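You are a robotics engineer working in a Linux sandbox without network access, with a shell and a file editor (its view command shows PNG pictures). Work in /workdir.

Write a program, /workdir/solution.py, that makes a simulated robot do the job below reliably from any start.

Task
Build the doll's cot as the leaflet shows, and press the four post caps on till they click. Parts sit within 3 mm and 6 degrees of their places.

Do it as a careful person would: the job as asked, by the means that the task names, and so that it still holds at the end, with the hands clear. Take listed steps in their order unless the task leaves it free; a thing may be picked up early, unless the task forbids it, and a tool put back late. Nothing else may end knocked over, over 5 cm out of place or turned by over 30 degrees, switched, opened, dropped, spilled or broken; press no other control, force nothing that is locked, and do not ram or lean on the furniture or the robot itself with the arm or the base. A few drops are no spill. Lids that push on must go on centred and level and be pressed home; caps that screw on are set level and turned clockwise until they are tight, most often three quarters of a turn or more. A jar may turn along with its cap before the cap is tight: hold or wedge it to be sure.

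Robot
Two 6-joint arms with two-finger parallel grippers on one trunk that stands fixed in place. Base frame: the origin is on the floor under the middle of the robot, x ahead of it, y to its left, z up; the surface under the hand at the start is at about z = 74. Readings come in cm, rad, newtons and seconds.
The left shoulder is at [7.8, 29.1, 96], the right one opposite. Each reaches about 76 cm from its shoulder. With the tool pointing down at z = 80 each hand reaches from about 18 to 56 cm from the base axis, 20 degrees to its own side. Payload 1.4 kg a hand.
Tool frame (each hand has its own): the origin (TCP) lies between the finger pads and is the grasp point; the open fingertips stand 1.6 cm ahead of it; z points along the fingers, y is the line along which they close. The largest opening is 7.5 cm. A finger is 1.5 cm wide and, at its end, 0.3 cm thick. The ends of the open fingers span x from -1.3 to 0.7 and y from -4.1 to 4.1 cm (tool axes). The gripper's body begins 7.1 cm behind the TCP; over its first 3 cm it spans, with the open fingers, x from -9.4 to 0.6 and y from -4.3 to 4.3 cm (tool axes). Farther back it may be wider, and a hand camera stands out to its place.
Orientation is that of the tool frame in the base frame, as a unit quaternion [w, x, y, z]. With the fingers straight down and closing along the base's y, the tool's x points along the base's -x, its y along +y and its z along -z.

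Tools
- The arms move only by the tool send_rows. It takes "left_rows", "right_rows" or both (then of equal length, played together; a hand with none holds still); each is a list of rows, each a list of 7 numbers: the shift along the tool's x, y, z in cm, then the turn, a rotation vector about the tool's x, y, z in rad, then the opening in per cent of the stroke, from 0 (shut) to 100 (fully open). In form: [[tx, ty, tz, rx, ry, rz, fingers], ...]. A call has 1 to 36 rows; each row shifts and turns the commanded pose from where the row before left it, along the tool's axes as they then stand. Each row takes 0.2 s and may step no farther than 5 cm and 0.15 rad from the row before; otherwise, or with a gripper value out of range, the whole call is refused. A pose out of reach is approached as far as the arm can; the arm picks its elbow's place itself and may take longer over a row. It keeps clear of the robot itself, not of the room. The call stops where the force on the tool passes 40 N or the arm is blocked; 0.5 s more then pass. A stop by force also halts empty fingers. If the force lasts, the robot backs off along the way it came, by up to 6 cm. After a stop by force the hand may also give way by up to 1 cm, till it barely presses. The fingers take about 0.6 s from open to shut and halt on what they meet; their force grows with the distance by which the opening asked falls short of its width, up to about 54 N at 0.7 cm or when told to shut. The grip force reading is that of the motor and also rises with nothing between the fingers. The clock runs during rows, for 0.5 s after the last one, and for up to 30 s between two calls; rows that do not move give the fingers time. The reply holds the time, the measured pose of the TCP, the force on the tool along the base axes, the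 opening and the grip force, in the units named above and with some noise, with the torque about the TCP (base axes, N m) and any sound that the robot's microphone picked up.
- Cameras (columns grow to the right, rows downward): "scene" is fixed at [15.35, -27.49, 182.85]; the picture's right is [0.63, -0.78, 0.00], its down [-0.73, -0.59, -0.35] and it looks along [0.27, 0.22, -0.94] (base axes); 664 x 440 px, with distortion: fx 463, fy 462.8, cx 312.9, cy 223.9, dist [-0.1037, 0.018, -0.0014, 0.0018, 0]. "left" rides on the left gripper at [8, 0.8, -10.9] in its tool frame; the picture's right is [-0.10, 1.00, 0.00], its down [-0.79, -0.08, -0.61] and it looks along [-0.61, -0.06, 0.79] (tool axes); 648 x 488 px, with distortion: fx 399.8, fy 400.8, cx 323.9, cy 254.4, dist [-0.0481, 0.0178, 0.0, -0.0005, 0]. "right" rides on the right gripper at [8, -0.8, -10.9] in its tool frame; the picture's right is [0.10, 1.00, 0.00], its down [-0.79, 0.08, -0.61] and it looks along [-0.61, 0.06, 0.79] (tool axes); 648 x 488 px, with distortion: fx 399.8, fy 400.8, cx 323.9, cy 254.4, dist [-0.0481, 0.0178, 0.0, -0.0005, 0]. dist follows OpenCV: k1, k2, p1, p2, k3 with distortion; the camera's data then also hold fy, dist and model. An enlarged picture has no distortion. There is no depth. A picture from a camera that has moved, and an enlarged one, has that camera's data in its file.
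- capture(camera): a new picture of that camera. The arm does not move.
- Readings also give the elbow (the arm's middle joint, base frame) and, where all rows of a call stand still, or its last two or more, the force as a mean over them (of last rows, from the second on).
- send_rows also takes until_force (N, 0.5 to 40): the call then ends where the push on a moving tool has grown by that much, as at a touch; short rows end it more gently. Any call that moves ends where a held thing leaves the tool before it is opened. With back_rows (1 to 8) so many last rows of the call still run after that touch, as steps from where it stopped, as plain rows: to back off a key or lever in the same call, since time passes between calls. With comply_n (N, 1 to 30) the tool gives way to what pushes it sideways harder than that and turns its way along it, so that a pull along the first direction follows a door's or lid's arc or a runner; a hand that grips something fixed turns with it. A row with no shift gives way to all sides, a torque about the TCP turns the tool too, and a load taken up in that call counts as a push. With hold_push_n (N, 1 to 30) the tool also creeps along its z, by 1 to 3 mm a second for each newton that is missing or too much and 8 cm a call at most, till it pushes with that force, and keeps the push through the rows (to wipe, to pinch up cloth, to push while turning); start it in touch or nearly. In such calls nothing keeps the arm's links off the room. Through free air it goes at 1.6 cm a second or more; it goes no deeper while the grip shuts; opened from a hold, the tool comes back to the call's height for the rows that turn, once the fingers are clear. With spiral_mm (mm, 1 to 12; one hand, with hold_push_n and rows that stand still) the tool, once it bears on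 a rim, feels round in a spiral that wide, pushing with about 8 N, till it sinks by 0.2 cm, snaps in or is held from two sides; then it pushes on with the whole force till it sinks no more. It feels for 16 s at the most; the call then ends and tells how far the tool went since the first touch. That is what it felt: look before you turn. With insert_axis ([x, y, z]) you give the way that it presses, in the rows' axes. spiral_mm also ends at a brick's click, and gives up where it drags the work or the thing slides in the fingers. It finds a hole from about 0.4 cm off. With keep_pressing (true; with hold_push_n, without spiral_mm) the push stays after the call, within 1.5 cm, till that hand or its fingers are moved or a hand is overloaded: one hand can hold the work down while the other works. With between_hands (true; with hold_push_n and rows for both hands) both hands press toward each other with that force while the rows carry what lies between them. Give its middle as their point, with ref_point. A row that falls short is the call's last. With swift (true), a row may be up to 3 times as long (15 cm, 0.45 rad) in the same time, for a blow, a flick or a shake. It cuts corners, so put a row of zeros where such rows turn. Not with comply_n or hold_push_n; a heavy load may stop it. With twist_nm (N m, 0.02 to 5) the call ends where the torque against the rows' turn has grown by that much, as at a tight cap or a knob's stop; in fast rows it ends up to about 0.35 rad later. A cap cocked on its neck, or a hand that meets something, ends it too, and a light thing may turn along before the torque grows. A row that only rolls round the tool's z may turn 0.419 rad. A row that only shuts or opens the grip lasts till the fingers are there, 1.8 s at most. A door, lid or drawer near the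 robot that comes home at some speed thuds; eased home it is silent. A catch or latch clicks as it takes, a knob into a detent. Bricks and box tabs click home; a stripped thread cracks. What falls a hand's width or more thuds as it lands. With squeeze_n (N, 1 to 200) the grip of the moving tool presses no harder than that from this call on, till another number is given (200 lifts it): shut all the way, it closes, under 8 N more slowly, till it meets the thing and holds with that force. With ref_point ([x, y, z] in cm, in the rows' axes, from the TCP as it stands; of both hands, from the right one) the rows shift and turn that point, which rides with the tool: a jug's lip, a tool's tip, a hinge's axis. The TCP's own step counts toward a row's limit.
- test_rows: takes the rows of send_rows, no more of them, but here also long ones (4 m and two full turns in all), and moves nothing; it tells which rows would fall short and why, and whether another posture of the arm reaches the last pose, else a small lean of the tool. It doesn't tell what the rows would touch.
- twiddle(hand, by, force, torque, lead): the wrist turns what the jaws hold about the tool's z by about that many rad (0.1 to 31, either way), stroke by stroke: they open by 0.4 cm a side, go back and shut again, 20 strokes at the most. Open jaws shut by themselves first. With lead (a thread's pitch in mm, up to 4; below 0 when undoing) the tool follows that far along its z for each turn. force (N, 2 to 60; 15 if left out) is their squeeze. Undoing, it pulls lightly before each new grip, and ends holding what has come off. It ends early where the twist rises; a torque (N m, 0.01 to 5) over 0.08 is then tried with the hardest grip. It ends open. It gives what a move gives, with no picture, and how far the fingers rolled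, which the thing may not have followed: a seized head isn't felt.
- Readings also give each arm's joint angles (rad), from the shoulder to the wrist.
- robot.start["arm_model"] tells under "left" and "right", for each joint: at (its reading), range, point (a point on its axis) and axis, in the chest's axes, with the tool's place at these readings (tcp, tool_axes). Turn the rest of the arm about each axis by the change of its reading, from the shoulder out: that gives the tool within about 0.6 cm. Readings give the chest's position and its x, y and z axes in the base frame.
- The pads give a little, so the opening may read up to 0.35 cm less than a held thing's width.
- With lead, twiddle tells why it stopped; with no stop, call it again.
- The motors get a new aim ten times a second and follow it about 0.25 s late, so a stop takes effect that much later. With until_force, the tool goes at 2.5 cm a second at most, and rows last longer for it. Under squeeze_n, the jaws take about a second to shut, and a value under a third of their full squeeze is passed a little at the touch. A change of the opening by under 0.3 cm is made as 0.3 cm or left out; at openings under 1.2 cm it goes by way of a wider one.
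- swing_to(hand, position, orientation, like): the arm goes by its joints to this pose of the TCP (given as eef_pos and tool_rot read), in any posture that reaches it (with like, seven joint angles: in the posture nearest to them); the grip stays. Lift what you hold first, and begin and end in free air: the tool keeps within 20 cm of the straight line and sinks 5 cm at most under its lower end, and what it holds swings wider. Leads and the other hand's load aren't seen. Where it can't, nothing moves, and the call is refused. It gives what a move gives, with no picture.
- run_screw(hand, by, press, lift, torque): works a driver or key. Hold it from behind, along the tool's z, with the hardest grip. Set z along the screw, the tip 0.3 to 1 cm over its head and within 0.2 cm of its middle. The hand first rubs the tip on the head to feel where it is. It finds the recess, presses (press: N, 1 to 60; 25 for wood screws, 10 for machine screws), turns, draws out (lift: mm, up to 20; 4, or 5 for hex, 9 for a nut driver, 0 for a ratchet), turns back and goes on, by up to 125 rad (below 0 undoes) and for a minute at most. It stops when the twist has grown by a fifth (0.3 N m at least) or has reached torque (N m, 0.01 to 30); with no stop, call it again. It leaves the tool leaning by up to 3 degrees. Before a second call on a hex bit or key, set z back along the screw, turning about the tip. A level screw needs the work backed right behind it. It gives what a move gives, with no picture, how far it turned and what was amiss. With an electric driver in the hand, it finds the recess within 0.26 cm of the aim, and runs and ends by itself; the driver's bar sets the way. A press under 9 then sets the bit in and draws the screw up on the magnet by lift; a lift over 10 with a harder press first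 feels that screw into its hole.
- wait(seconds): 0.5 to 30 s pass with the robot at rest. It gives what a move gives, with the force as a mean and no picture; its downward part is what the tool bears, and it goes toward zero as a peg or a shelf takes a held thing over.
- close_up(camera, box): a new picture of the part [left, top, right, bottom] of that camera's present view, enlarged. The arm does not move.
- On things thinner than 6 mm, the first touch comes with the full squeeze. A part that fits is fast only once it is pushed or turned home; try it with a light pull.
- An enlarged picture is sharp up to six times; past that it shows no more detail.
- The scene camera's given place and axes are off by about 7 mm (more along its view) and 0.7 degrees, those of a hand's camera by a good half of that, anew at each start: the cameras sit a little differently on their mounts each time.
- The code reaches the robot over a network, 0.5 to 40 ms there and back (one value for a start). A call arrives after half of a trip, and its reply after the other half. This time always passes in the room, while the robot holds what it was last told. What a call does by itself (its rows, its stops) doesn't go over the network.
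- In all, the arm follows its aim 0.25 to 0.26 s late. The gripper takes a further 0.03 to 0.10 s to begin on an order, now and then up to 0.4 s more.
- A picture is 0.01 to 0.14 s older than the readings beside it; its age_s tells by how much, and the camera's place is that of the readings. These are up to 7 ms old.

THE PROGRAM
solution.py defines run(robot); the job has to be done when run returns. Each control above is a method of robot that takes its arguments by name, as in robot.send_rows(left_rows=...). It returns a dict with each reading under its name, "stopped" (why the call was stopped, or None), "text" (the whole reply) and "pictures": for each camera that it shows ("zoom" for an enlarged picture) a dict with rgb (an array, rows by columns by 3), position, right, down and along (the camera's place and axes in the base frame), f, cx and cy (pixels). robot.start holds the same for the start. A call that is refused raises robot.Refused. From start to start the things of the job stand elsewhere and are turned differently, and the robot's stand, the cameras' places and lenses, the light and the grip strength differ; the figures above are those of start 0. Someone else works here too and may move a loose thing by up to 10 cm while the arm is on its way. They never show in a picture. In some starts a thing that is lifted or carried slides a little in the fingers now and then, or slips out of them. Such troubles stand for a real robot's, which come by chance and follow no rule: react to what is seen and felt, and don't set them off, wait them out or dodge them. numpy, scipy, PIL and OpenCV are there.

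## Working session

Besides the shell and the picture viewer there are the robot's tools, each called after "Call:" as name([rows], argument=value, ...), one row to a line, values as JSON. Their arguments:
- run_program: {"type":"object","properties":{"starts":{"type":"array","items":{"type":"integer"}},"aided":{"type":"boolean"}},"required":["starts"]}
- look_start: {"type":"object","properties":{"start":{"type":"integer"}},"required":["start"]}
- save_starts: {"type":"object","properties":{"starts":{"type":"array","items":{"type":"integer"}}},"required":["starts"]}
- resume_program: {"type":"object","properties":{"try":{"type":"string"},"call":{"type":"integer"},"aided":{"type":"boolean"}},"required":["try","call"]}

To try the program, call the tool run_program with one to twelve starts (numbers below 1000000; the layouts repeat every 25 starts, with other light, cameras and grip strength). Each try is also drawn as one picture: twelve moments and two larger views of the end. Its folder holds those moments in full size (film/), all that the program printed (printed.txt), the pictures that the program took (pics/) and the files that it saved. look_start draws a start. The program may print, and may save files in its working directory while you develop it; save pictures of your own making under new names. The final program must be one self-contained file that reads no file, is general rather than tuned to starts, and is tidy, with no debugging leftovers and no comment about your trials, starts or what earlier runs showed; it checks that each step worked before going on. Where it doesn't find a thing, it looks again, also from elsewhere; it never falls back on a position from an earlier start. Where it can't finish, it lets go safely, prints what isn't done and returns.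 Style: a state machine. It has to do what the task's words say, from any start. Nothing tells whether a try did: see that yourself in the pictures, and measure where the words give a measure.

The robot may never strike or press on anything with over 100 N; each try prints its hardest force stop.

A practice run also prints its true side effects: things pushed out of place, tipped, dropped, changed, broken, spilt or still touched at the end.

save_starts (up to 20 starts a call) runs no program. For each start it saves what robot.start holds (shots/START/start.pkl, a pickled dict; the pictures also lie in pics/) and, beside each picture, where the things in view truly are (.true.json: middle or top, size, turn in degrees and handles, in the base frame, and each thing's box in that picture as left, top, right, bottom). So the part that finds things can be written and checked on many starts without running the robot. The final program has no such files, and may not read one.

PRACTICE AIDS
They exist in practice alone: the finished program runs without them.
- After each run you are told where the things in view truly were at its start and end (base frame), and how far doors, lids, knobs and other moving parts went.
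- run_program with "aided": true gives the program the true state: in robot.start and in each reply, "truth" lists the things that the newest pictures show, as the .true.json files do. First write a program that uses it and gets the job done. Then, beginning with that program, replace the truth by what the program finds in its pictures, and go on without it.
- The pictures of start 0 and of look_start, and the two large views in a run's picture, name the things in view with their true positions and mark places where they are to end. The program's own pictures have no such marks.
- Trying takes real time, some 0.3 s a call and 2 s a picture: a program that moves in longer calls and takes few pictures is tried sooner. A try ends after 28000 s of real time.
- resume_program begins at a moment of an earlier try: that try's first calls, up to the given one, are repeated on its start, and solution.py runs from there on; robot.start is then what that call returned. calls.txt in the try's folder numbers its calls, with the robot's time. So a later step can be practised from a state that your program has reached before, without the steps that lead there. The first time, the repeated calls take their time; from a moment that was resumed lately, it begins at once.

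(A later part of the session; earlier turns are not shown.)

Call:
run_program(starts=[101,102,103,104,110,111,112,124], aided=true)

```text
start 101: the program ran to its end; ended at 1624 s after 1173 calls; force stops 0; side effects: none; picture: runs/027_start101/film.png
truly, at the start (base frame, cm): cot frame middle [49.3, -9.7, 82.0], turned 94.0 degrees; bed slat middle [59.4, -27.3, 74.5], turned 87.0 degrees; bed slat middle [54.2, -37.0, 74.5], turned 171.0 degrees; bed slat middle [48.1, -66.5, 74.5], turned -163.0 degrees; headboard middle [55.1, 16.4, 80.2], turned -105.0 degrees; footboard middle [53.1, 9.1, 78.7], turned -105.0 degrees; cot spindle middle [34.2, 26.7, 80.6], turned -176.0 degrees; cot spindle middle [34.6, 22.2, 80.6], turned -176.0 degrees; cot spindle middle [34.9, 17.8, 80.6], turned -176.0 degrees; cot spindle middle [35.2, 13.3, 80.6], turned -176.0 degrees; cot spindle middle [39.2, 27.1, 80.6], turned -176.0 degrees; cot spindle middle [39.5, 22.6, 80.6], turned -176.0 degrees; cot spindle middle [39.9, 18.1, 80.6], turned -176.0 degrees; cot spindle middle [40.2, 13.6, 80.6], turned -176.0 degrees; top rail middle [34.8, -43.2, 74.7], turned 105.0 degrees; top rail middle [47.4, -44.4, 74.7], turned -94.0 degrees
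truly, at the end (base frame, cm): cot frame middle [40.4, -5.9, 82.0], turned 74.0 degrees; bed slat middle [38.4, -12.5, 78.3], turned 74.0 degrees; bed slat middle [40.3, -5.9, 78.3], turned 74.0 degrees; bed slat middle [42.2, 0.6, 78.3], turned -106.0 degrees; headboard middle [37.1, -17.3, 84.4], turned -106.0 degrees; footboard middle [43.6, 5.6, 82.9], turned -106.0 degrees; cot spindle middle [34.8, -1.9, 83.2], turned 119.0 degrees; cot spindle middle [47.2, -5.4, 83.2], turned -106.0 degrees; cot spindle middle [45.9, -9.8, 83.2], turned -106.0 degrees; cot spindle middle [44.6, -14.3, 83.2], turned 75.0 degrees; cot spindle middle [36.1, 2.5, 83.2], turned 75.0 degrees; cot spindle middle [33.6, -6.3, 83.2], turned 51.0 degrees; cot spindle middle [48.4, -1.0, 83.2], turned -106.0 degrees; cot spindle middle [32.3, -10.8, 83.2], turned 164.0 degrees; top rail middle [34.2, -4.1, 88.2], turned -106.0 degrees; top rail middle [46.5, -7.6, 88.2], turned 74.0 degrees
Setback: the spindle is out of sight.
Setback: the spindle is out of sight.
The cot is built.
filled 19 [1173] [247] 89

start 102: the program ran to its end; ended at 1700 s after 1253 calls; force stops 0; side effects: none; picture: runs/027_start102/film.png
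truly, at the start (base frame, cm): cot frame middle [52.9, -7.0, 82.0], turned -97.0 degrees; bed slat middle [54.6, -55.9, 74.5], turned 116.0 degrees; bed slat middle [56.2, -40.1, 74.5], turned -92.0 degrees; bed slat middle [62.3, -33.3, 74.5], turned 101.0 degrees; headboard middle [60.0, 26.1, 80.2], turned -92.0 degrees; footboard middle [59.8, 18.5, 78.7], turned -92.0 degrees; cot spindle middle [39.9, 26.7, 80.6], turned -168.0 degrees; cot spindle middle [40.9, 22.3, 80.6], turned -168.0 degrees; cot spindle middle [41.8, 17.9, 80.6], turned -168.0 degrees; cot spindle middle [42.8, 13.5, 80.6], turned -168.0 degrees; cot spindle middle [44.8, 27.8, 80.6], turned -168.0 degrees; cot spindle middle [45.8, 23.4, 80.6], turned -168.0 degrees; cot spindle middle [46.7, 19.0, 80.6], turned -168.0 degrees; cot spindle middle [47.7, 14.6, 80.6], turned -168.0 degrees; top rail middle [39.0, -34.3, 74.7], turned -97.0 degrees; top rail middle [73.2, -45.8, 74.7], turned 177.0 degrees
truly, at the end (base frame, cm): cot frame middle [43.8, -6.7, 82.0], turned -90.0 degrees; bed slat middle [43.7, -6.7, 78.3], turned 89.0 degrees; bed slat middle [43.6, -13.5, 78.3], turned -90.0 degrees; bed slat middle [43.8, 0.1, 78.3], turned 89.0 degrees; headboard middle [43.7, -18.6, 84.4], turned 89.0 degrees; footboard middle [43.9, 5.2, 82.9], turned -91.0 degrees; cot spindle middle [50.2, -4.4, 83.2], turned -113.0 degrees; cot spindle middle [37.4, -8.9, 83.2], turned 111.0 degrees; cot spindle middle [37.4, -4.3, 83.2], turned -180.0 degrees; cot spindle middle [50.1, -13.6, 83.2], turned 157.0 degrees; cot spindle middle [50.2, -9.0, 83.2], turned -136.0 degrees; cot spindle middle [37.3, -13.5, 83.2], turned 135.0 degrees; cot spindle middle [37.4, 0.3, 83.2], turned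 179.0 degrees; cot spindle middle [50.3, 0.2, 83.2], turned 180.0 degrees; top rail middle [37.4, -6.6, 88.2], turned -91.0 degrees; top rail middle [50.2, -6.7, 88.2], turned -91.0 degrees
Setback: the right arm stopped in row 6 (right hand): the held thing left the tool; the commanded pose is now the measured one.
The cot is built.
filled 19 [1253] [271] 100

start 103: the program ran to its end; ended at 2200 s after 1489 calls; force stops 0; side effects: cot cap3 on the floor; picture: runs/027_start103/film.png
truly, at the start (base frame, cm): cot frame middle [60.9, -23.1, 82.0], turned 104.0 degrees; bed slat middle [35.0, -43.6, 74.5], turned -167.0 degrees; bed slat middle [60.0, -68.0, 74.5], turned -100.0 degrees; bed slat middle [63.4, -49.9, 74.5], turned 84.0 degrees; headboard middle [57.6, 9.1, 80.2], turned -125.0 degrees; footboard middle [53.3, 2.9, 78.7], turned -125.0 degrees; cot spindle middle [34.9, 5.1, 80.6], turned -169.0 degrees; cot spindle middle [35.7, 0.6, 80.6], turned -169.0 degrees; cot spindle middle [36.6, -3.8, 80.6], turned -169.0 degrees; cot spindle middle [37.4, -8.2, 80.6], turned -169.0 degrees; cot spindle middle [39.8, 6.0, 80.6], turned -169.0 degrees; cot spindle middle [40.6, 1.6, 80.6], turned -169.0 degrees; cot spindle middle [41.5, -2.9, 80.6], turned -169.0 degrees; cot spindle middle [42.3, -7.3, 80.6], turned -169.0 degrees; top rail middle [41.5, -55.0, 74.7], turned -90.0 degrees; top rail middle [49.4, -57.6, 74.7], turned -86.0 degrees
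truly, at the end (base frame, cm): cot frame middle [42.4, -10.3, 82.0], turned 100.0 degrees; bed slat middle [42.4, -10.3, 78.3], turned -80.0 degrees; bed slat middle [43.5, -16.8, 78.6], turned 100.0 degrees; headboard middle [40.5, 1.4, 84.4], turned -80.0 degrees; footboard middle [44.4, -22.0, 82.9], turned 99.0 degrees; cot spindle middle [48.3, -7.0, 83.2], turned -162.0 degrees; cot spindle middle [49.9, -16.1, 83.2], turned 92.0 degrees; cot spindle middle [37.3, -18.2, 83.2], turned -162.0 degrees; cot spindle middle [49.1, -11.5, 83.2], turned 111.0 degrees; cot spindle middle [35.0, -4.5, 83.2], turned 165.0 degrees; top rail middle [48.8, -9.2, 88.2], turned -80.0 degrees; top rail middle [36.1, -11.3, 88.2], turned 99.0 degrees; post cap middle [38.1, -23.1, 90.1], turned -101.0 degrees; post cap middle [46.8, 2.5, 90.1], turned -63.0 degrees; post cap middle [50.7, -21.0, 90.1], turned -3.0 degrees
Setback: the post cap sits askew.
Setback: the right arm stopped in row 2 (right hand): the held thing left the tool; the commanded pose is now the measured one.
Setback: the frame is gone.
Setback: the right arm stopped in row 9 (right hand): the held thing left the tool; the commanded pose is now the measured one.
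Setback: the post cap is gone.
Setback: the post cap is gone.
Setback: there is no way to go on.
Setback: there is no way to go on.
Setback: there is no way to go on.
Setback: there is no way to go on.
Not done: 2 post cap
filled 17 [1489] [341] 124

start 104: the program ran to its end; ended at 1470 s after 1055 calls; force stops 0; side effects: none; picture: runs/027_start104/film.png
truly, at the start (base frame, cm): cot frame middle [42.9, -4.8, 82.0], turned -94.0 degrees; bed slat middle [58.6, 1.7, 74.5], turned -50.0 degrees; bed slat middle [65.8, -32.9, 74.5], turned -82.0 degrees; bed slat middle [44.9, -46.3, 74.5], turned 7.0 degrees; headboard middle [56.8, 24.6, 80.2], turned -81.0 degrees; footboard middle [58.0, 17.1, 78.7], turned -81.0 degrees; cot spindle middle [38.7, 31.9, 80.6], turned 176.0 degrees; cot spindle middle [38.4, 27.4, 80.6], turned 176.0 degrees; cot spindle middle [38.1, 22.9, 80.6], turned 176.0 degrees; cot spindle middle [37.7, 18.4, 80.6], turned 176.0 degrees; cot spindle middle [43.7, 31.5, 80.6], turned 176.0 degrees; cot spindle middle [43.3, 27.0, 80.6], turned 176.0 degrees; cot spindle middle [43.0, 22.5, 80.6], turned 176.0 degrees; cot spindle middle [42.7, 18.0, 80.6], turned 176.0 degrees; top rail middle [35.1, -51.1, 74.7], turned 106.0 degrees; top rail middle [27.7, -22.8, 74.7], turned -95.0 degrees
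truly, at the end (base frame, cm): cot frame middle [42.9, -4.9, 82.0], turned -93.0 degrees; bed slat middle [42.6, -11.7, 78.3], turned -93.0 degrees; bed slat middle [42.8, -4.8, 78.3], turned -94.0 degrees; bed slat middle [43.2, 1.9, 78.3], turned 87.0 degrees; headboard middle [43.6, 7.0, 84.4], turned -94.0 degrees; footboard middle [42.2, -16.7, 82.9], turned 86.0 degrees; cot spindle middle [36.6, -2.2, 83.2], turned 133.0 degrees; cot spindle middle [49.1, -7.5, 83.2], turned 109.0 degrees; cot spindle middle [49.4, -2.9, 83.2], turned -94.0 degrees; cot spindle middle [48.9, -12.2, 83.2], turned 132.0 degrees; cot spindle middle [36.4, -6.8, 83.2], turned 110.0 degrees; cot spindle middle [36.9, 2.4, 83.2], turned -160.0 degrees; cot spindle middle [49.7, 1.7, 83.2], turned 177.0 degrees; cot spindle middle [36.1, -11.4, 83.2], turned 110.0 degrees; top rail middle [49.3, -5.3, 88.2], turned -94.0 degrees; top rail middle [36.5, -4.5, 88.2], turned -94.0 degrees
The cot is built.
filled 19 [1055] [213] 67

start 110: the program ran to its end; ended at 2142 s after 1328 calls; force stops 0; side effects: none; picture: runs/027_start110/film.png
truly, at the start (base frame, cm): cot frame middle [51.1, -6.6, 82.0], turned 92.0 degrees; bed slat middle [69.9, -8.4, 74.5], turned -1.0 degrees; bed slat middle [59.0, -32.9, 74.5], turned -115.0 degrees; bed slat middle [71.6, -46.2, 74.5], turned 42.0 degrees; headboard middle [60.4, 30.7, 80.2], turned -95.0 degrees; footboard middle [59.7, 23.1, 78.7], turned -95.0 degrees; cot spindle middle [36.1, 34.6, 80.6], turned -162.0 degrees; cot spindle middle [37.6, 30.3, 80.6], turned -162.0 degrees; cot spindle middle [39.0, 26.1, 80.6], turned -162.0 degrees; cot spindle middle [40.4, 21.8, 80.6], turned -162.0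 degrees; cot spindle middle [40.9, 36.2, 80.6], turned -162.0 degrees; cot spindle middle [42.3, 31.9, 80.6], turned -162.0 degrees; cot spindle middle [43.7, 27.6, 80.6], turned -162.0 degrees; cot spindle middle [45.1, 23.4, 80.6], turned -162.0 degrees; top rail middle [47.8, -37.6, 74.7], turned 104.0 degrees; top rail middle [39.2, -28.7, 74.7], turned 90.0 degrees
truly, at the end (base frame, cm): cot frame middle [37.5, 0.6, 82.0], turned 75.0 degrees; bed slat middle [39.1, 7.1, 78.3], turned -105.0 degrees; bed slat middle [37.4, 0.5, 78.3], turned -105.0 degrees; bed slat middle [35.6, -6.0, 78.3], turned 75.0 degrees; headboard middle [34.4, -10.9, 84.4], turned -105.0 degrees; footboard middle [40.5, 12.1, 82.9], turned -105.0 degrees; cot spindle middle [29.5, -4.4, 83.2], turned 174.0 degrees; cot spindle middle [45.4, 5.6, 83.2], turned -105.0 degrees; cot spindle middle [31.9, 4.4, 83.2], turned 120.0 degrees; cot spindle middle [43.1, -3.3, 83.2], turned -126.0 degrees; cot spindle middle [33.1, 8.9, 83.2], turned 120.0 degrees; cot spindle middle [44.2, 1.1, 83.2], turned -105.0 degrees; cot spindle middle [30.7, 0.0, 83.2], turned 143.0 degrees; cot spindle middle [41.9, -7.7, 83.2], turned 166.0 degrees; top rail middle [43.6, -1.1, 88.2], turned -105.0 degrees; top rail middle [31.3, 2.2, 88.2], turned 75.0 degrees
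Setback: the right arm stopped in row 10 (right hand): the held thing left the tool; the commanded pose is now the measured one.
Setback: there is no way to go on.
Setback: there is no way to go on.
Setback: there is no way to go on.
Setback: there is no way to go on.
Setback: there is no way to go on.
Setback: there is no way to go on.
Setback: there is no way to go on.
Setback: there is no way to go on.
Setback: there is no way to go on.
Setback: there is no way to go on.
Not done: 1 post cap
filled 18 [1328] [306] 98

start 111: the program ran to its end; ended at 818 s after 681 calls; force stops 4, the hardest at 45 N; side effects: none; picture: runs/027_start111/film.png
truly, at the start (base frame, cm): cot frame middle [48.1, -11.5, 82.0], turned -166.0 degrees; bed slat middle [60.0, -29.0, 74.5], turned -33.0 degrees; bed slat middle [62.7, -44.9, 74.5], turned -62.0 degrees; headboard middle [58.0, 18.1, 80.2], turned -92.0 degrees; footboard middle [57.7, 10.5, 78.7], turned -92.0 degrees; cot spindle middle [35.8, 24.0, 80.6], turned -169.0 degrees; cot spindle middle [36.7, 19.6, 80.6], turned -169.0 degrees; cot spindle middle [37.6, 15.2, 80.6], turned -169.0 degrees; cot spindle middle [38.5, 10.8, 80.6], turned -169.0 degrees; cot spindle middle [40.7, 25.0, 80.6], turned -169.0 degrees; cot spindle middle [41.6, 20.6, 80.6], turned -169.0 degrees; cot spindle middle [42.5, 16.2, 80.6], turned -169.0 degrees; cot spindle middle [43.4, 11.8, 80.6], turned -169.0 degrees; top rail middle [36.5, -47.7, 74.7], turned -97.0 degrees; top rail middle [43.7, -47.6, 74.7], turned -84.0 degrees; post cap middle [43.8, -30.3, 75.2], turned -152.0 degrees
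truly, at the end (base frame, cm): cot frame middle [51.4, -11.5, 82.0], turned -164.0 degrees; bed slat middle [53.5, -11.3, 76.9], turned 19.0 degrees; bed slat middle [62.7, -44.9, 74.5], turned -62.0 degrees; bed slat middle [58.0, -9.7, 78.3], turned -164.0 degrees; headboard middle [58.0, 18.1, 80.2], turned -92.0 degrees; footboard middle [57.7, 10.5, 78.7], turned -92.0 degrees; cot spindle middle [35.8, 24.0, 80.6], turned -169.0 degrees; cot spindle middle [36.7, 19.6, 80.6], turned -169.0 degrees; cot spindle middle [37.6, 15.2, 80.6], turned -169.0 degrees; cot spindle middle [38.5, 10.8, 80.6], turned -169.0 degrees; cot spindle middle [40.7, 25.0, 80.6], turned -169.0 degrees; cot spindle middle [41.6, 20.6, 80.6], turned -169.0 degrees; cot spindle middle [42.5, 16.2, 80.6], turned -169.0 degrees; cot spindle middle [43.4, 11.8, 80.6], turned -169.0 degrees; top rail middle [36.5, -47.7, 74.7], turned -97.0 degrees; top rail middle [43.7, -47.6, 74.7], turned -84.0 degrees
Setback: the slat sits askew.
Setback: the slat does not go in.
Setback: the right arm stopped in row 6 (right hand): the force on the tool passed its limit at 45 N (the readings are from after the stop); the commanded pose is now the measured one.
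Setback: the right arm fell short.
Setback: the right arm finds no free way.
Setback: swing_to was refused: it found no way there; nothing moved.
Setback: the right arm finds no free way.
Setback: the right arm finds no free way.
Setback: the right arm stopped in row 9 (right hand): the force on the tool passed its limit at 43 N (the readings are from after the stop); the commanded pose is now the measured one.
Setback: the right arm finds no free way.
Setback: the right arm stopped in row 10 (right hand): the force on the tool passed its limit at 43 N (the readings are from after the stop); the commanded pose is now the measured one.
Not done: 3 slat, 2 headboard or footboard, 8 spindle, 2 top rail, 4 post cap
filled 0 [681] [172] 60

start 112: the program ran to its end; ended at 3059 s after 2453 calls; force stops 0; side effects: none; picture: runs/027_start112/film.png
truly, at the start (base frame, cm): cot frame middle [53.4, -4.0, 82.0], turned 90.0 degrees; bed slat middle [63.2, -25.8, 74.5], turned -86.0 degrees; bed slat middle [65.6, -34.4, 74.5], turned -112.0 degrees; bed slat middle [64.2, -46.7, 74.5], turned 21.0 degrees; headboard middle [57.4, 24.3, 80.2], turned -97.0 degrees; footboard middle [56.5, 16.8, 78.7], turned -97.0 degrees; cot spindle middle [40.5, 37.5, 80.6], turned -179.0 degrees; cot spindle middle [40.6, 33.0, 80.6], turned -179.0 degrees; cot spindle middle [40.7, 28.5, 80.6], turned -179.0 degrees; cot spindle middle [40.8, 24.0, 80.6], turned -179.0 degrees; cot spindle middle [45.5, 37.6, 80.6], turned -179.0 degrees; cot spindle middle [45.6, 33.1, 80.6], turned -179.0 degrees; cot spindle middle [45.7, 28.6, 80.6], turned -179.0 degrees; cot spindle middle [45.8, 24.1, 80.6], turned -179.0 degrees; top rail middle [38.4, -37.6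, 74.7], turned 71.0 degrees; top rail middle [52.0, -41.8, 74.7], turned 97.0 degrees
truly, at the end (base frame, cm): cot frame middle [44.3, -8.7, 82.0], turned 90.0 degrees; bed slat middle [44.2, -8.8, 78.3], turned -90.0 degrees; bed slat middle [44.2, -15.5, 78.3], turned 90.0 degrees; headboard middle [44.3, 3.2, 84.4], turned -90.0 degrees; footboard middle [44.3, -20.6, 82.9], turned 90.0 degrees; cot spindle middle [50.7, -15.7, 83.2], turned -157.0 degrees; cot spindle middle [37.9, -6.4, 83.2], turned 113.0 degrees; cot spindle middle [50.7, -6.4, 83.2], turned 135.0 degrees; cot spindle middle [50.7, -1.8, 83.2], turned 136.0 degrees; cot spindle middle [37.9, -15.6, 83.2], turned 135.0 degrees; cot spindle middle [50.7, -11.0, 83.2], turned 158.0 degrees; cot spindle middle [37.9, -11.0, 83.2], turned 134.0 degrees; top rail middle [37.9, -8.7, 88.2], turned 90.0 degrees; top rail middle [50.7, -8.7, 88.2], turned -90.0 degrees; post cap middle [37.9, 3.2, 90.1], turned 179.0 degrees; post cap middle [50.7, -20.6, 90.1], turned 67.0 degrees
Setback: the fingers missed the post cap.
Setback: the post cap is gone.
Setback: the fingers missed the post cap.
Setback: the post cap is out of sight.
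Setback: the post cap is out of sight.
Setback: the post cap does not go in.
Setback: the post cap does not go in.
Setback: the fingers missed the post cap.
Setback: the fingers missed the post cap.
Setback: the fingers missed the post cap.
Setback: the fingers missed the post cap.
Setback: the post cap is out of sight.
Setback: the post cap does not go in.
Setback: the post cap is out of sight.
Setback: the post cap does not go in.
Not done: 1 post cap
filled 18 [2453] [600] 165

start 124: the program ran to its end; ended at 1481 s after 1080 calls; force stops 0; side effects: none; picture: runs/027_start124/film.png
truly, at the start (base frame, cm): cot frame middle [41.5, -19.5, 82.0], turned -90.0 degrees; bed slat middle [23.9, -23.7, 74.5], turned -27.0 degrees; bed slat middle [62.3, -47.8, 74.5], turned -71.0 degrees; bed slat middle [47.0, -57.1, 74.5], turned 132.0 degrees; headboard middle [52.0, 8.4, 80.2], turned -102.0 degrees; footboard middle [50.4, 1.0, 78.7], turned -102.0 degrees; cot spindle middle [26.7, 18.1, 80.6], turned -146.0 degrees; cot spindle middle [29.2, 14.4, 80.6], turned -146.0 degrees; cot spindle middle [31.8, 10.7, 80.6], turned -146.0 degrees; cot spindle middle [34.3, 7.0, 80.6], turned -146.0 degrees; cot spindle middle [30.8, 21.0, 80.6], turned -146.0 degrees; cot spindle middle [33.3, 17.3, 80.6], turned -146.0 degrees; cot spindle middle [35.9, 13.6, 80.6], turned -146.0 degrees; cot spindle middle [38.4, 9.9, 80.6], turned -146.0 degrees; top rail middle [31.6, -47.7, 74.7], turned -90.0 degrees; top rail middle [37.4, -47.3, 74.7], turned 87.0 degrees
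truly, at the end (base frame, cm): cot frame middle [41.4, -19.5, 82.0], turned -90.0 degrees; bed slat middle [41.4, -12.7, 78.3], turned -90.0 degrees; bed slat middle [41.3, -19.5, 78.3], turned -90.0 degrees; bed slat middle [41.5, -26.3, 78.3], turned 90.0 degrees; headboard middle [41.4, -7.6, 84.4], turned -90.0 degrees; footboard middle [41.4, -31.4, 82.9], turned -90.0 degrees; cot spindle middle [47.8, -21.8, 83.2], turned 112.0 degrees; cot spindle middle [47.8, -17.2, 83.2], turned 111.0 degrees; cot spindle middle [35.0, -21.8, 83.2], turned -136.0 degrees; cot spindle middle [35.0, -26.4, 83.2], turned -90.0 degrees; cot spindle middle [35.0, -17.2, 83.2], turned -135.0 degrees; cot spindle middle [35.0, -12.6, 83.2], turned -158.0 degrees; cot spindle middle [47.8, -26.4, 83.2], turned 179.0 degrees; cot spindle middle [47.8, -12.6, 83.2], turned 157.0 degrees; top rail middle [35.0, -19.5, 88.2], turned 90.0 degrees; top rail middle [47.8, -19.5, 88.2], turned 90.0 degrees
Setback: the left arm fell short.
Setback: the left arm fell short.
Setback: the left arm fell short.
The cot is built.
filled 19 [1080] [227] 70
```

```bash
cd /workdir; wc -l src/*.py
```

```text
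   171 src/a_geom.py
    79 src/b_solid.py
   203 src/c_parts.py
   239 src/d_pic.py
   126 src/e_calib.py
   171 src/f_arm.py
   299 src/g_sight.py
    83 src/h_route.py
   196 src/i_plan.py
   299 src/j_planner.py
    87 src/l_moves.py
   525 src/m_job.py
  2478 total
```

```bash
cd /workdir; python3 tools/brief.py runs/027_start103 runs/027_start110
```

```text
# runs/027_start103

47 r slat p0.75 c6.2 heldnone22 set (-0.3,-0.0,0.00)
70 r slat p0.60 c3.2 set (0.0,-0.2,0.01)
94 r ost cap p0.15 c1.5 set (-0.1,0.4,0.00)
116 r ost cap p0.68 c3.2 set (-0.2,-0.1,-0.00)
140 r ost cap p0.00 c5.4 set (0.1,0.1,-0.00)
165 r frame p0.00 c3.6 set (-0.1,0.6,-0.00)
188 r slat p0.45 c2.5. P-0.85 H-0.13 ok n82 s1.0 z-0.04 T(0.0,-0.1,0.0,0)
223 r slat p0.00 c1.6... P-0.86 H-0.15 ok n84 s0.99 z-0.08 T(0.0,-0.1,0.0,0)
271 r slat p0.45 c3.6.. P-0.89 H-0.17 ok n82 s1.0 z-0.08 T(0.0,-0.1,0.0,0)
314 l otboard p0.90 c11.2 HAND328 p0.65.... P-0.72/-0.02 S-1.02/-0.62 C-0.98/-0.59 H-0.11 ok n71 s0.96 z0.01 T(-0.1,0.1,0.0,0)
391 l adboard p1.15 c3.6 none84... P-0.13/0.50 C0.01/0.64.. P-1.12/-0.62 S-1.26/-0.93 C-1.21/-0.87 H-0.13 ok n74 s0.59 z0.05 T(0.1,-0.1,-0.0,0) ok n64 s0.97 z-0.02 T(0.1,-0.1,-0.0,0)
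481 r spindle p0.30 c1.9 desc(0.5,0.4,0.3)... P-1.27 H-0.10 ok n118 s0.86 z0.01 T(0.0,-0.0,-0.1,0)
530 r spindle p0.30 c2.1.. P-1.30 H-0.12 ok n109 s0.92 z-0.18 T(0.0,0.0,-0.1,0)
572 r spindle p0.30 c1.9.. P-0.29... P-0.29. P-0.28. P-0.33. P-1.30 H-0.11 ok n109 s0.94 z-0.19 T(-0.0,0.0,-0.1,0)
681 r spindle p0.45 c2.0 none142. P-1.13 H-0.01 ok n113 s0.83 z0.01 T(0.0,-0.1,-0.1,0)
725 r spindle p0.00 c1.6.. P-1.20 H-0.04 ok n112 s1.0 z0.09 T(0.1,0.0,-0.1,0)
768 r spindle p0.15 c1.8. P-1.07 H0.10 ok n113 s0.99 z0.07 T(0.1,0.0,-0.1,0)
808 r spindle p0.15 c1.5... P-1.05 H0.11 H0.08 ok n110 s0.99 z0.06 T(0.1,0.0,-0.1,0)
859 r spindle p0.15 c1.7... P-1.22 H-0.10 ok n114 s0.98 z0.08 T(0.1,-0.1,-0.1,0)
907 r op rail p0.00 c3.1 desc(0.8,-0.5,0.4). P-0.09... P-2.29 H-0.03 ok n147 s0.9 z-0.05 T(0.0,0.0,0.0,0) ok n189 s0.92 z-0.02 T(-0.0,-0.0,0.0,0)
973 r op rail p0.45 c2.6... P-1.27 H-0.01 ok n163 s0.98 z0.05 T(0.1,0.0,0.0,0)
1022 r ost cap p0.30 c4.0 desc(0.6,0.2,0.2). P-0.26... P-0.27... P-1.19 H-0.00 H-0.11 H-0.19 snap H-0.35 ok n68 s0.79 z0.02 T(-5.0,0.0,6.9,0)
1105 r ost cap p0.68 c4.7.. P-1.06 H-0.00 H-0.10 snap H-0.32 ok n71 s0.79 z0.03 T(5.0,-0.1,6.9,0)
1147 r ost cap p0.00 c2.8 desc(0.7,-0.3,0.1). P-1.14 H-0.03 H-0.10 snap H-0.26 ok n52 s0.88 z-0.11 T(-4.9,0.0,6.9,0) ok n56 s0.91 z-0.10 T(-4.9,0.0,6.9,0) !1186 the post cap sits askew!
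1188 r ost cap p0.30 c5.5... P1.14. P1.22.. thud thud, thud !1272 the right arm stopped in row 2 (right hand): the held thing le! thud, thud, thud !1273 t cap [ 38.266 -40.284  86.836]! SEARCH1276 SEARCH1296
1312 r ost cap p0.15 c4.2 !1330 the frame is gone! SEARCH1332 !1338 the right arm stopped in row 9 (right hand): the held thing le! !1339 t cap [ 33.307 -20.819  96.229]! SEARCH1341
1343 r ost cap p0.75 c5.3 none280 none281 none282 !1350 the post cap is gone! SEARCH1352 SEARCH1371
1388 r ost cap p0.45 c4.6 none299 none300 none301 !1395 the post cap is gone! SEARCH1397 SEARCH1416 !1432 there is no way to go on! SEARCH1434 !1451 there is no way to go on! SEARCH1453 !1469 there is no way to go on! SEARCH1471 !1488 there is no way to go on! END 1489
# runs/027_start110

51 r slat p1.00 c4.7 drag(0.0,-0.7,0.01)
65 r ost cap p0.30 c1.6 set (0.1,-0.1,-0.00)
89 r frame p0.00 c3.6 set (-0.1,0.2,0.00)
111 r slat p0.90 c4.5 drag(0.3,0.4,-0.02)
126 r slat p0.75 c2.8 set (-0.2,0.4,0.01)
150 r slat p0.45 c3.0.. P-0.77 H-0.08 ok n82 s1.0 z-0.06 T(0.1,-0.1,0.0,0)
198 r slat p0.45 c3.1. P-0.86 H-0.14 ok n82 s1.0 z-0.05 T(0.1,-0.1,0.0,0)
238 r slat p0.45 c1.9... P-0.82 H-0.12 ok n82 s1.0 z-0.06 T(0.0,-0.1,0.0,0)
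284 l otboard p0.40 c2.3.... P-0.78/-0.33 S-1.01/-0.65 C-1.03/-0.61 H-0.02 ok n73 s0.84 z0.10 T(0.0,-0.1,0.0,0)
352 l adboard p0.75 c1.9 none80... P-0.52/0.06 S-0.83/-0.39 C-0.78/-0.32 H-0.09 ok n75 s0.96 z0.07 T(0.0,-0.0,-0.0,0)
415 l spindle p0.30 c2.2. P-1.22 H-0.03 ok n117 s0.93 z-0.02 T(0.0,-0.1,-0.1,0)
453 l spindle p0.45 c2.2.. P-1.17 H0.01 ok n113 s0.96 z-0.10 T(0.1,-0.1,-0.1,0)
497 l spindle p0.45 c2.3 desc(0.6,-0.1,0.4)... P-0.11... P-1.20 H0.00 ok n113 s0.96 z-0.09 T(0.0,0.0,-0.1,0)
571 l spindle p0.60 c2.7 none122.. P-0.03.. P-1.18 H0.02 ok n114 s0.92 z0.04 T(-0.0,-0.0,-0.1,0)
635 l spindle p0.15 c1.4 desc(0.5,0.0,0.4).. P-1.17 H0.03 ok n117 s0.93 z0.06 T(0.0,0.0,-0.1,0)
678 l spindle p0.15 c1.5 desc(0.5,-0.0,0.1). P-1.29 H-0.10 ok n114 s0.99 z0.07 T(0.1,0.0,-0.1,0)
718 l spindle p0.15 c1.5 desc(0.5,0.3,0.4)... P-1.08 H0.12 H0.08 ok n116 s0.98 z0.07 T(0.0,-0.0,-0.1,0)
766 l spindle p0.15 c1.7 desc(0.6,0.1,0.4).. P-1.09 H0.10 H0.06 ok n118 s0.92 z0.00 T(0.1,-0.0,-0.1,0)
812 r op rail p0.45 c2.2. P-1.82 H-0.04 ok n169 s0.97 z-0.03 T(0.1,-0.1,0.0,0)
851 r op rail p0.30 c2.1.. P-1.74 H0.02 ok n171 s0.96 z0.00 T(0.1,-0.0,0.0,0)
892 r ost cap p0.75 c4.8 thud, thud !911 the right arm stopped in row 10 (right hand): the held thing l! !912 t cap [43.903  7.838 92.035]! SEARCH914 SEARCH932
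953 r ost cap p0.45 c4.1
958 l ost cap p0.75 c6.7 none203... P-1.05 H0.03 snap H-0.12 ok n55 s0.95 z-0.03 T(0.1,-0.1,0.0,0)
1011 l ost cap p0.30 c3.5 desc(0.4,-0.4,0.6)... P-0.30.. P-0.31... P-1.25 H-0.14 snap H-0.26 ok n56 s0.89 z-0.07 T(5.0,0.0,6.9,0)
1099 r ost cap p0.30 c3.4. P-0.93 H0.14 H0.10 snap H-0.02 ok n68 s0.79 z-0.00 T(-5.0,-0.0,6.9,0) !1138 there is no way to go on! SEARCH1140 !1158 there is no way to go on! SEARCH1160 !1179 there is no way to go on! SEARCH1181 !1200 there is no way to go on! SEARCH1202 !1220 there is no way to go on! SEARCH1222 !1241 there is no way to go on! SEARCH1243 !1262 there is no way to go on! SEARCH1264 !1285 there is no way to go on! SEARCH1287 !1306 there is no way to go on! SEARCH1308 !1327 there is no way to go on! END 1328
```

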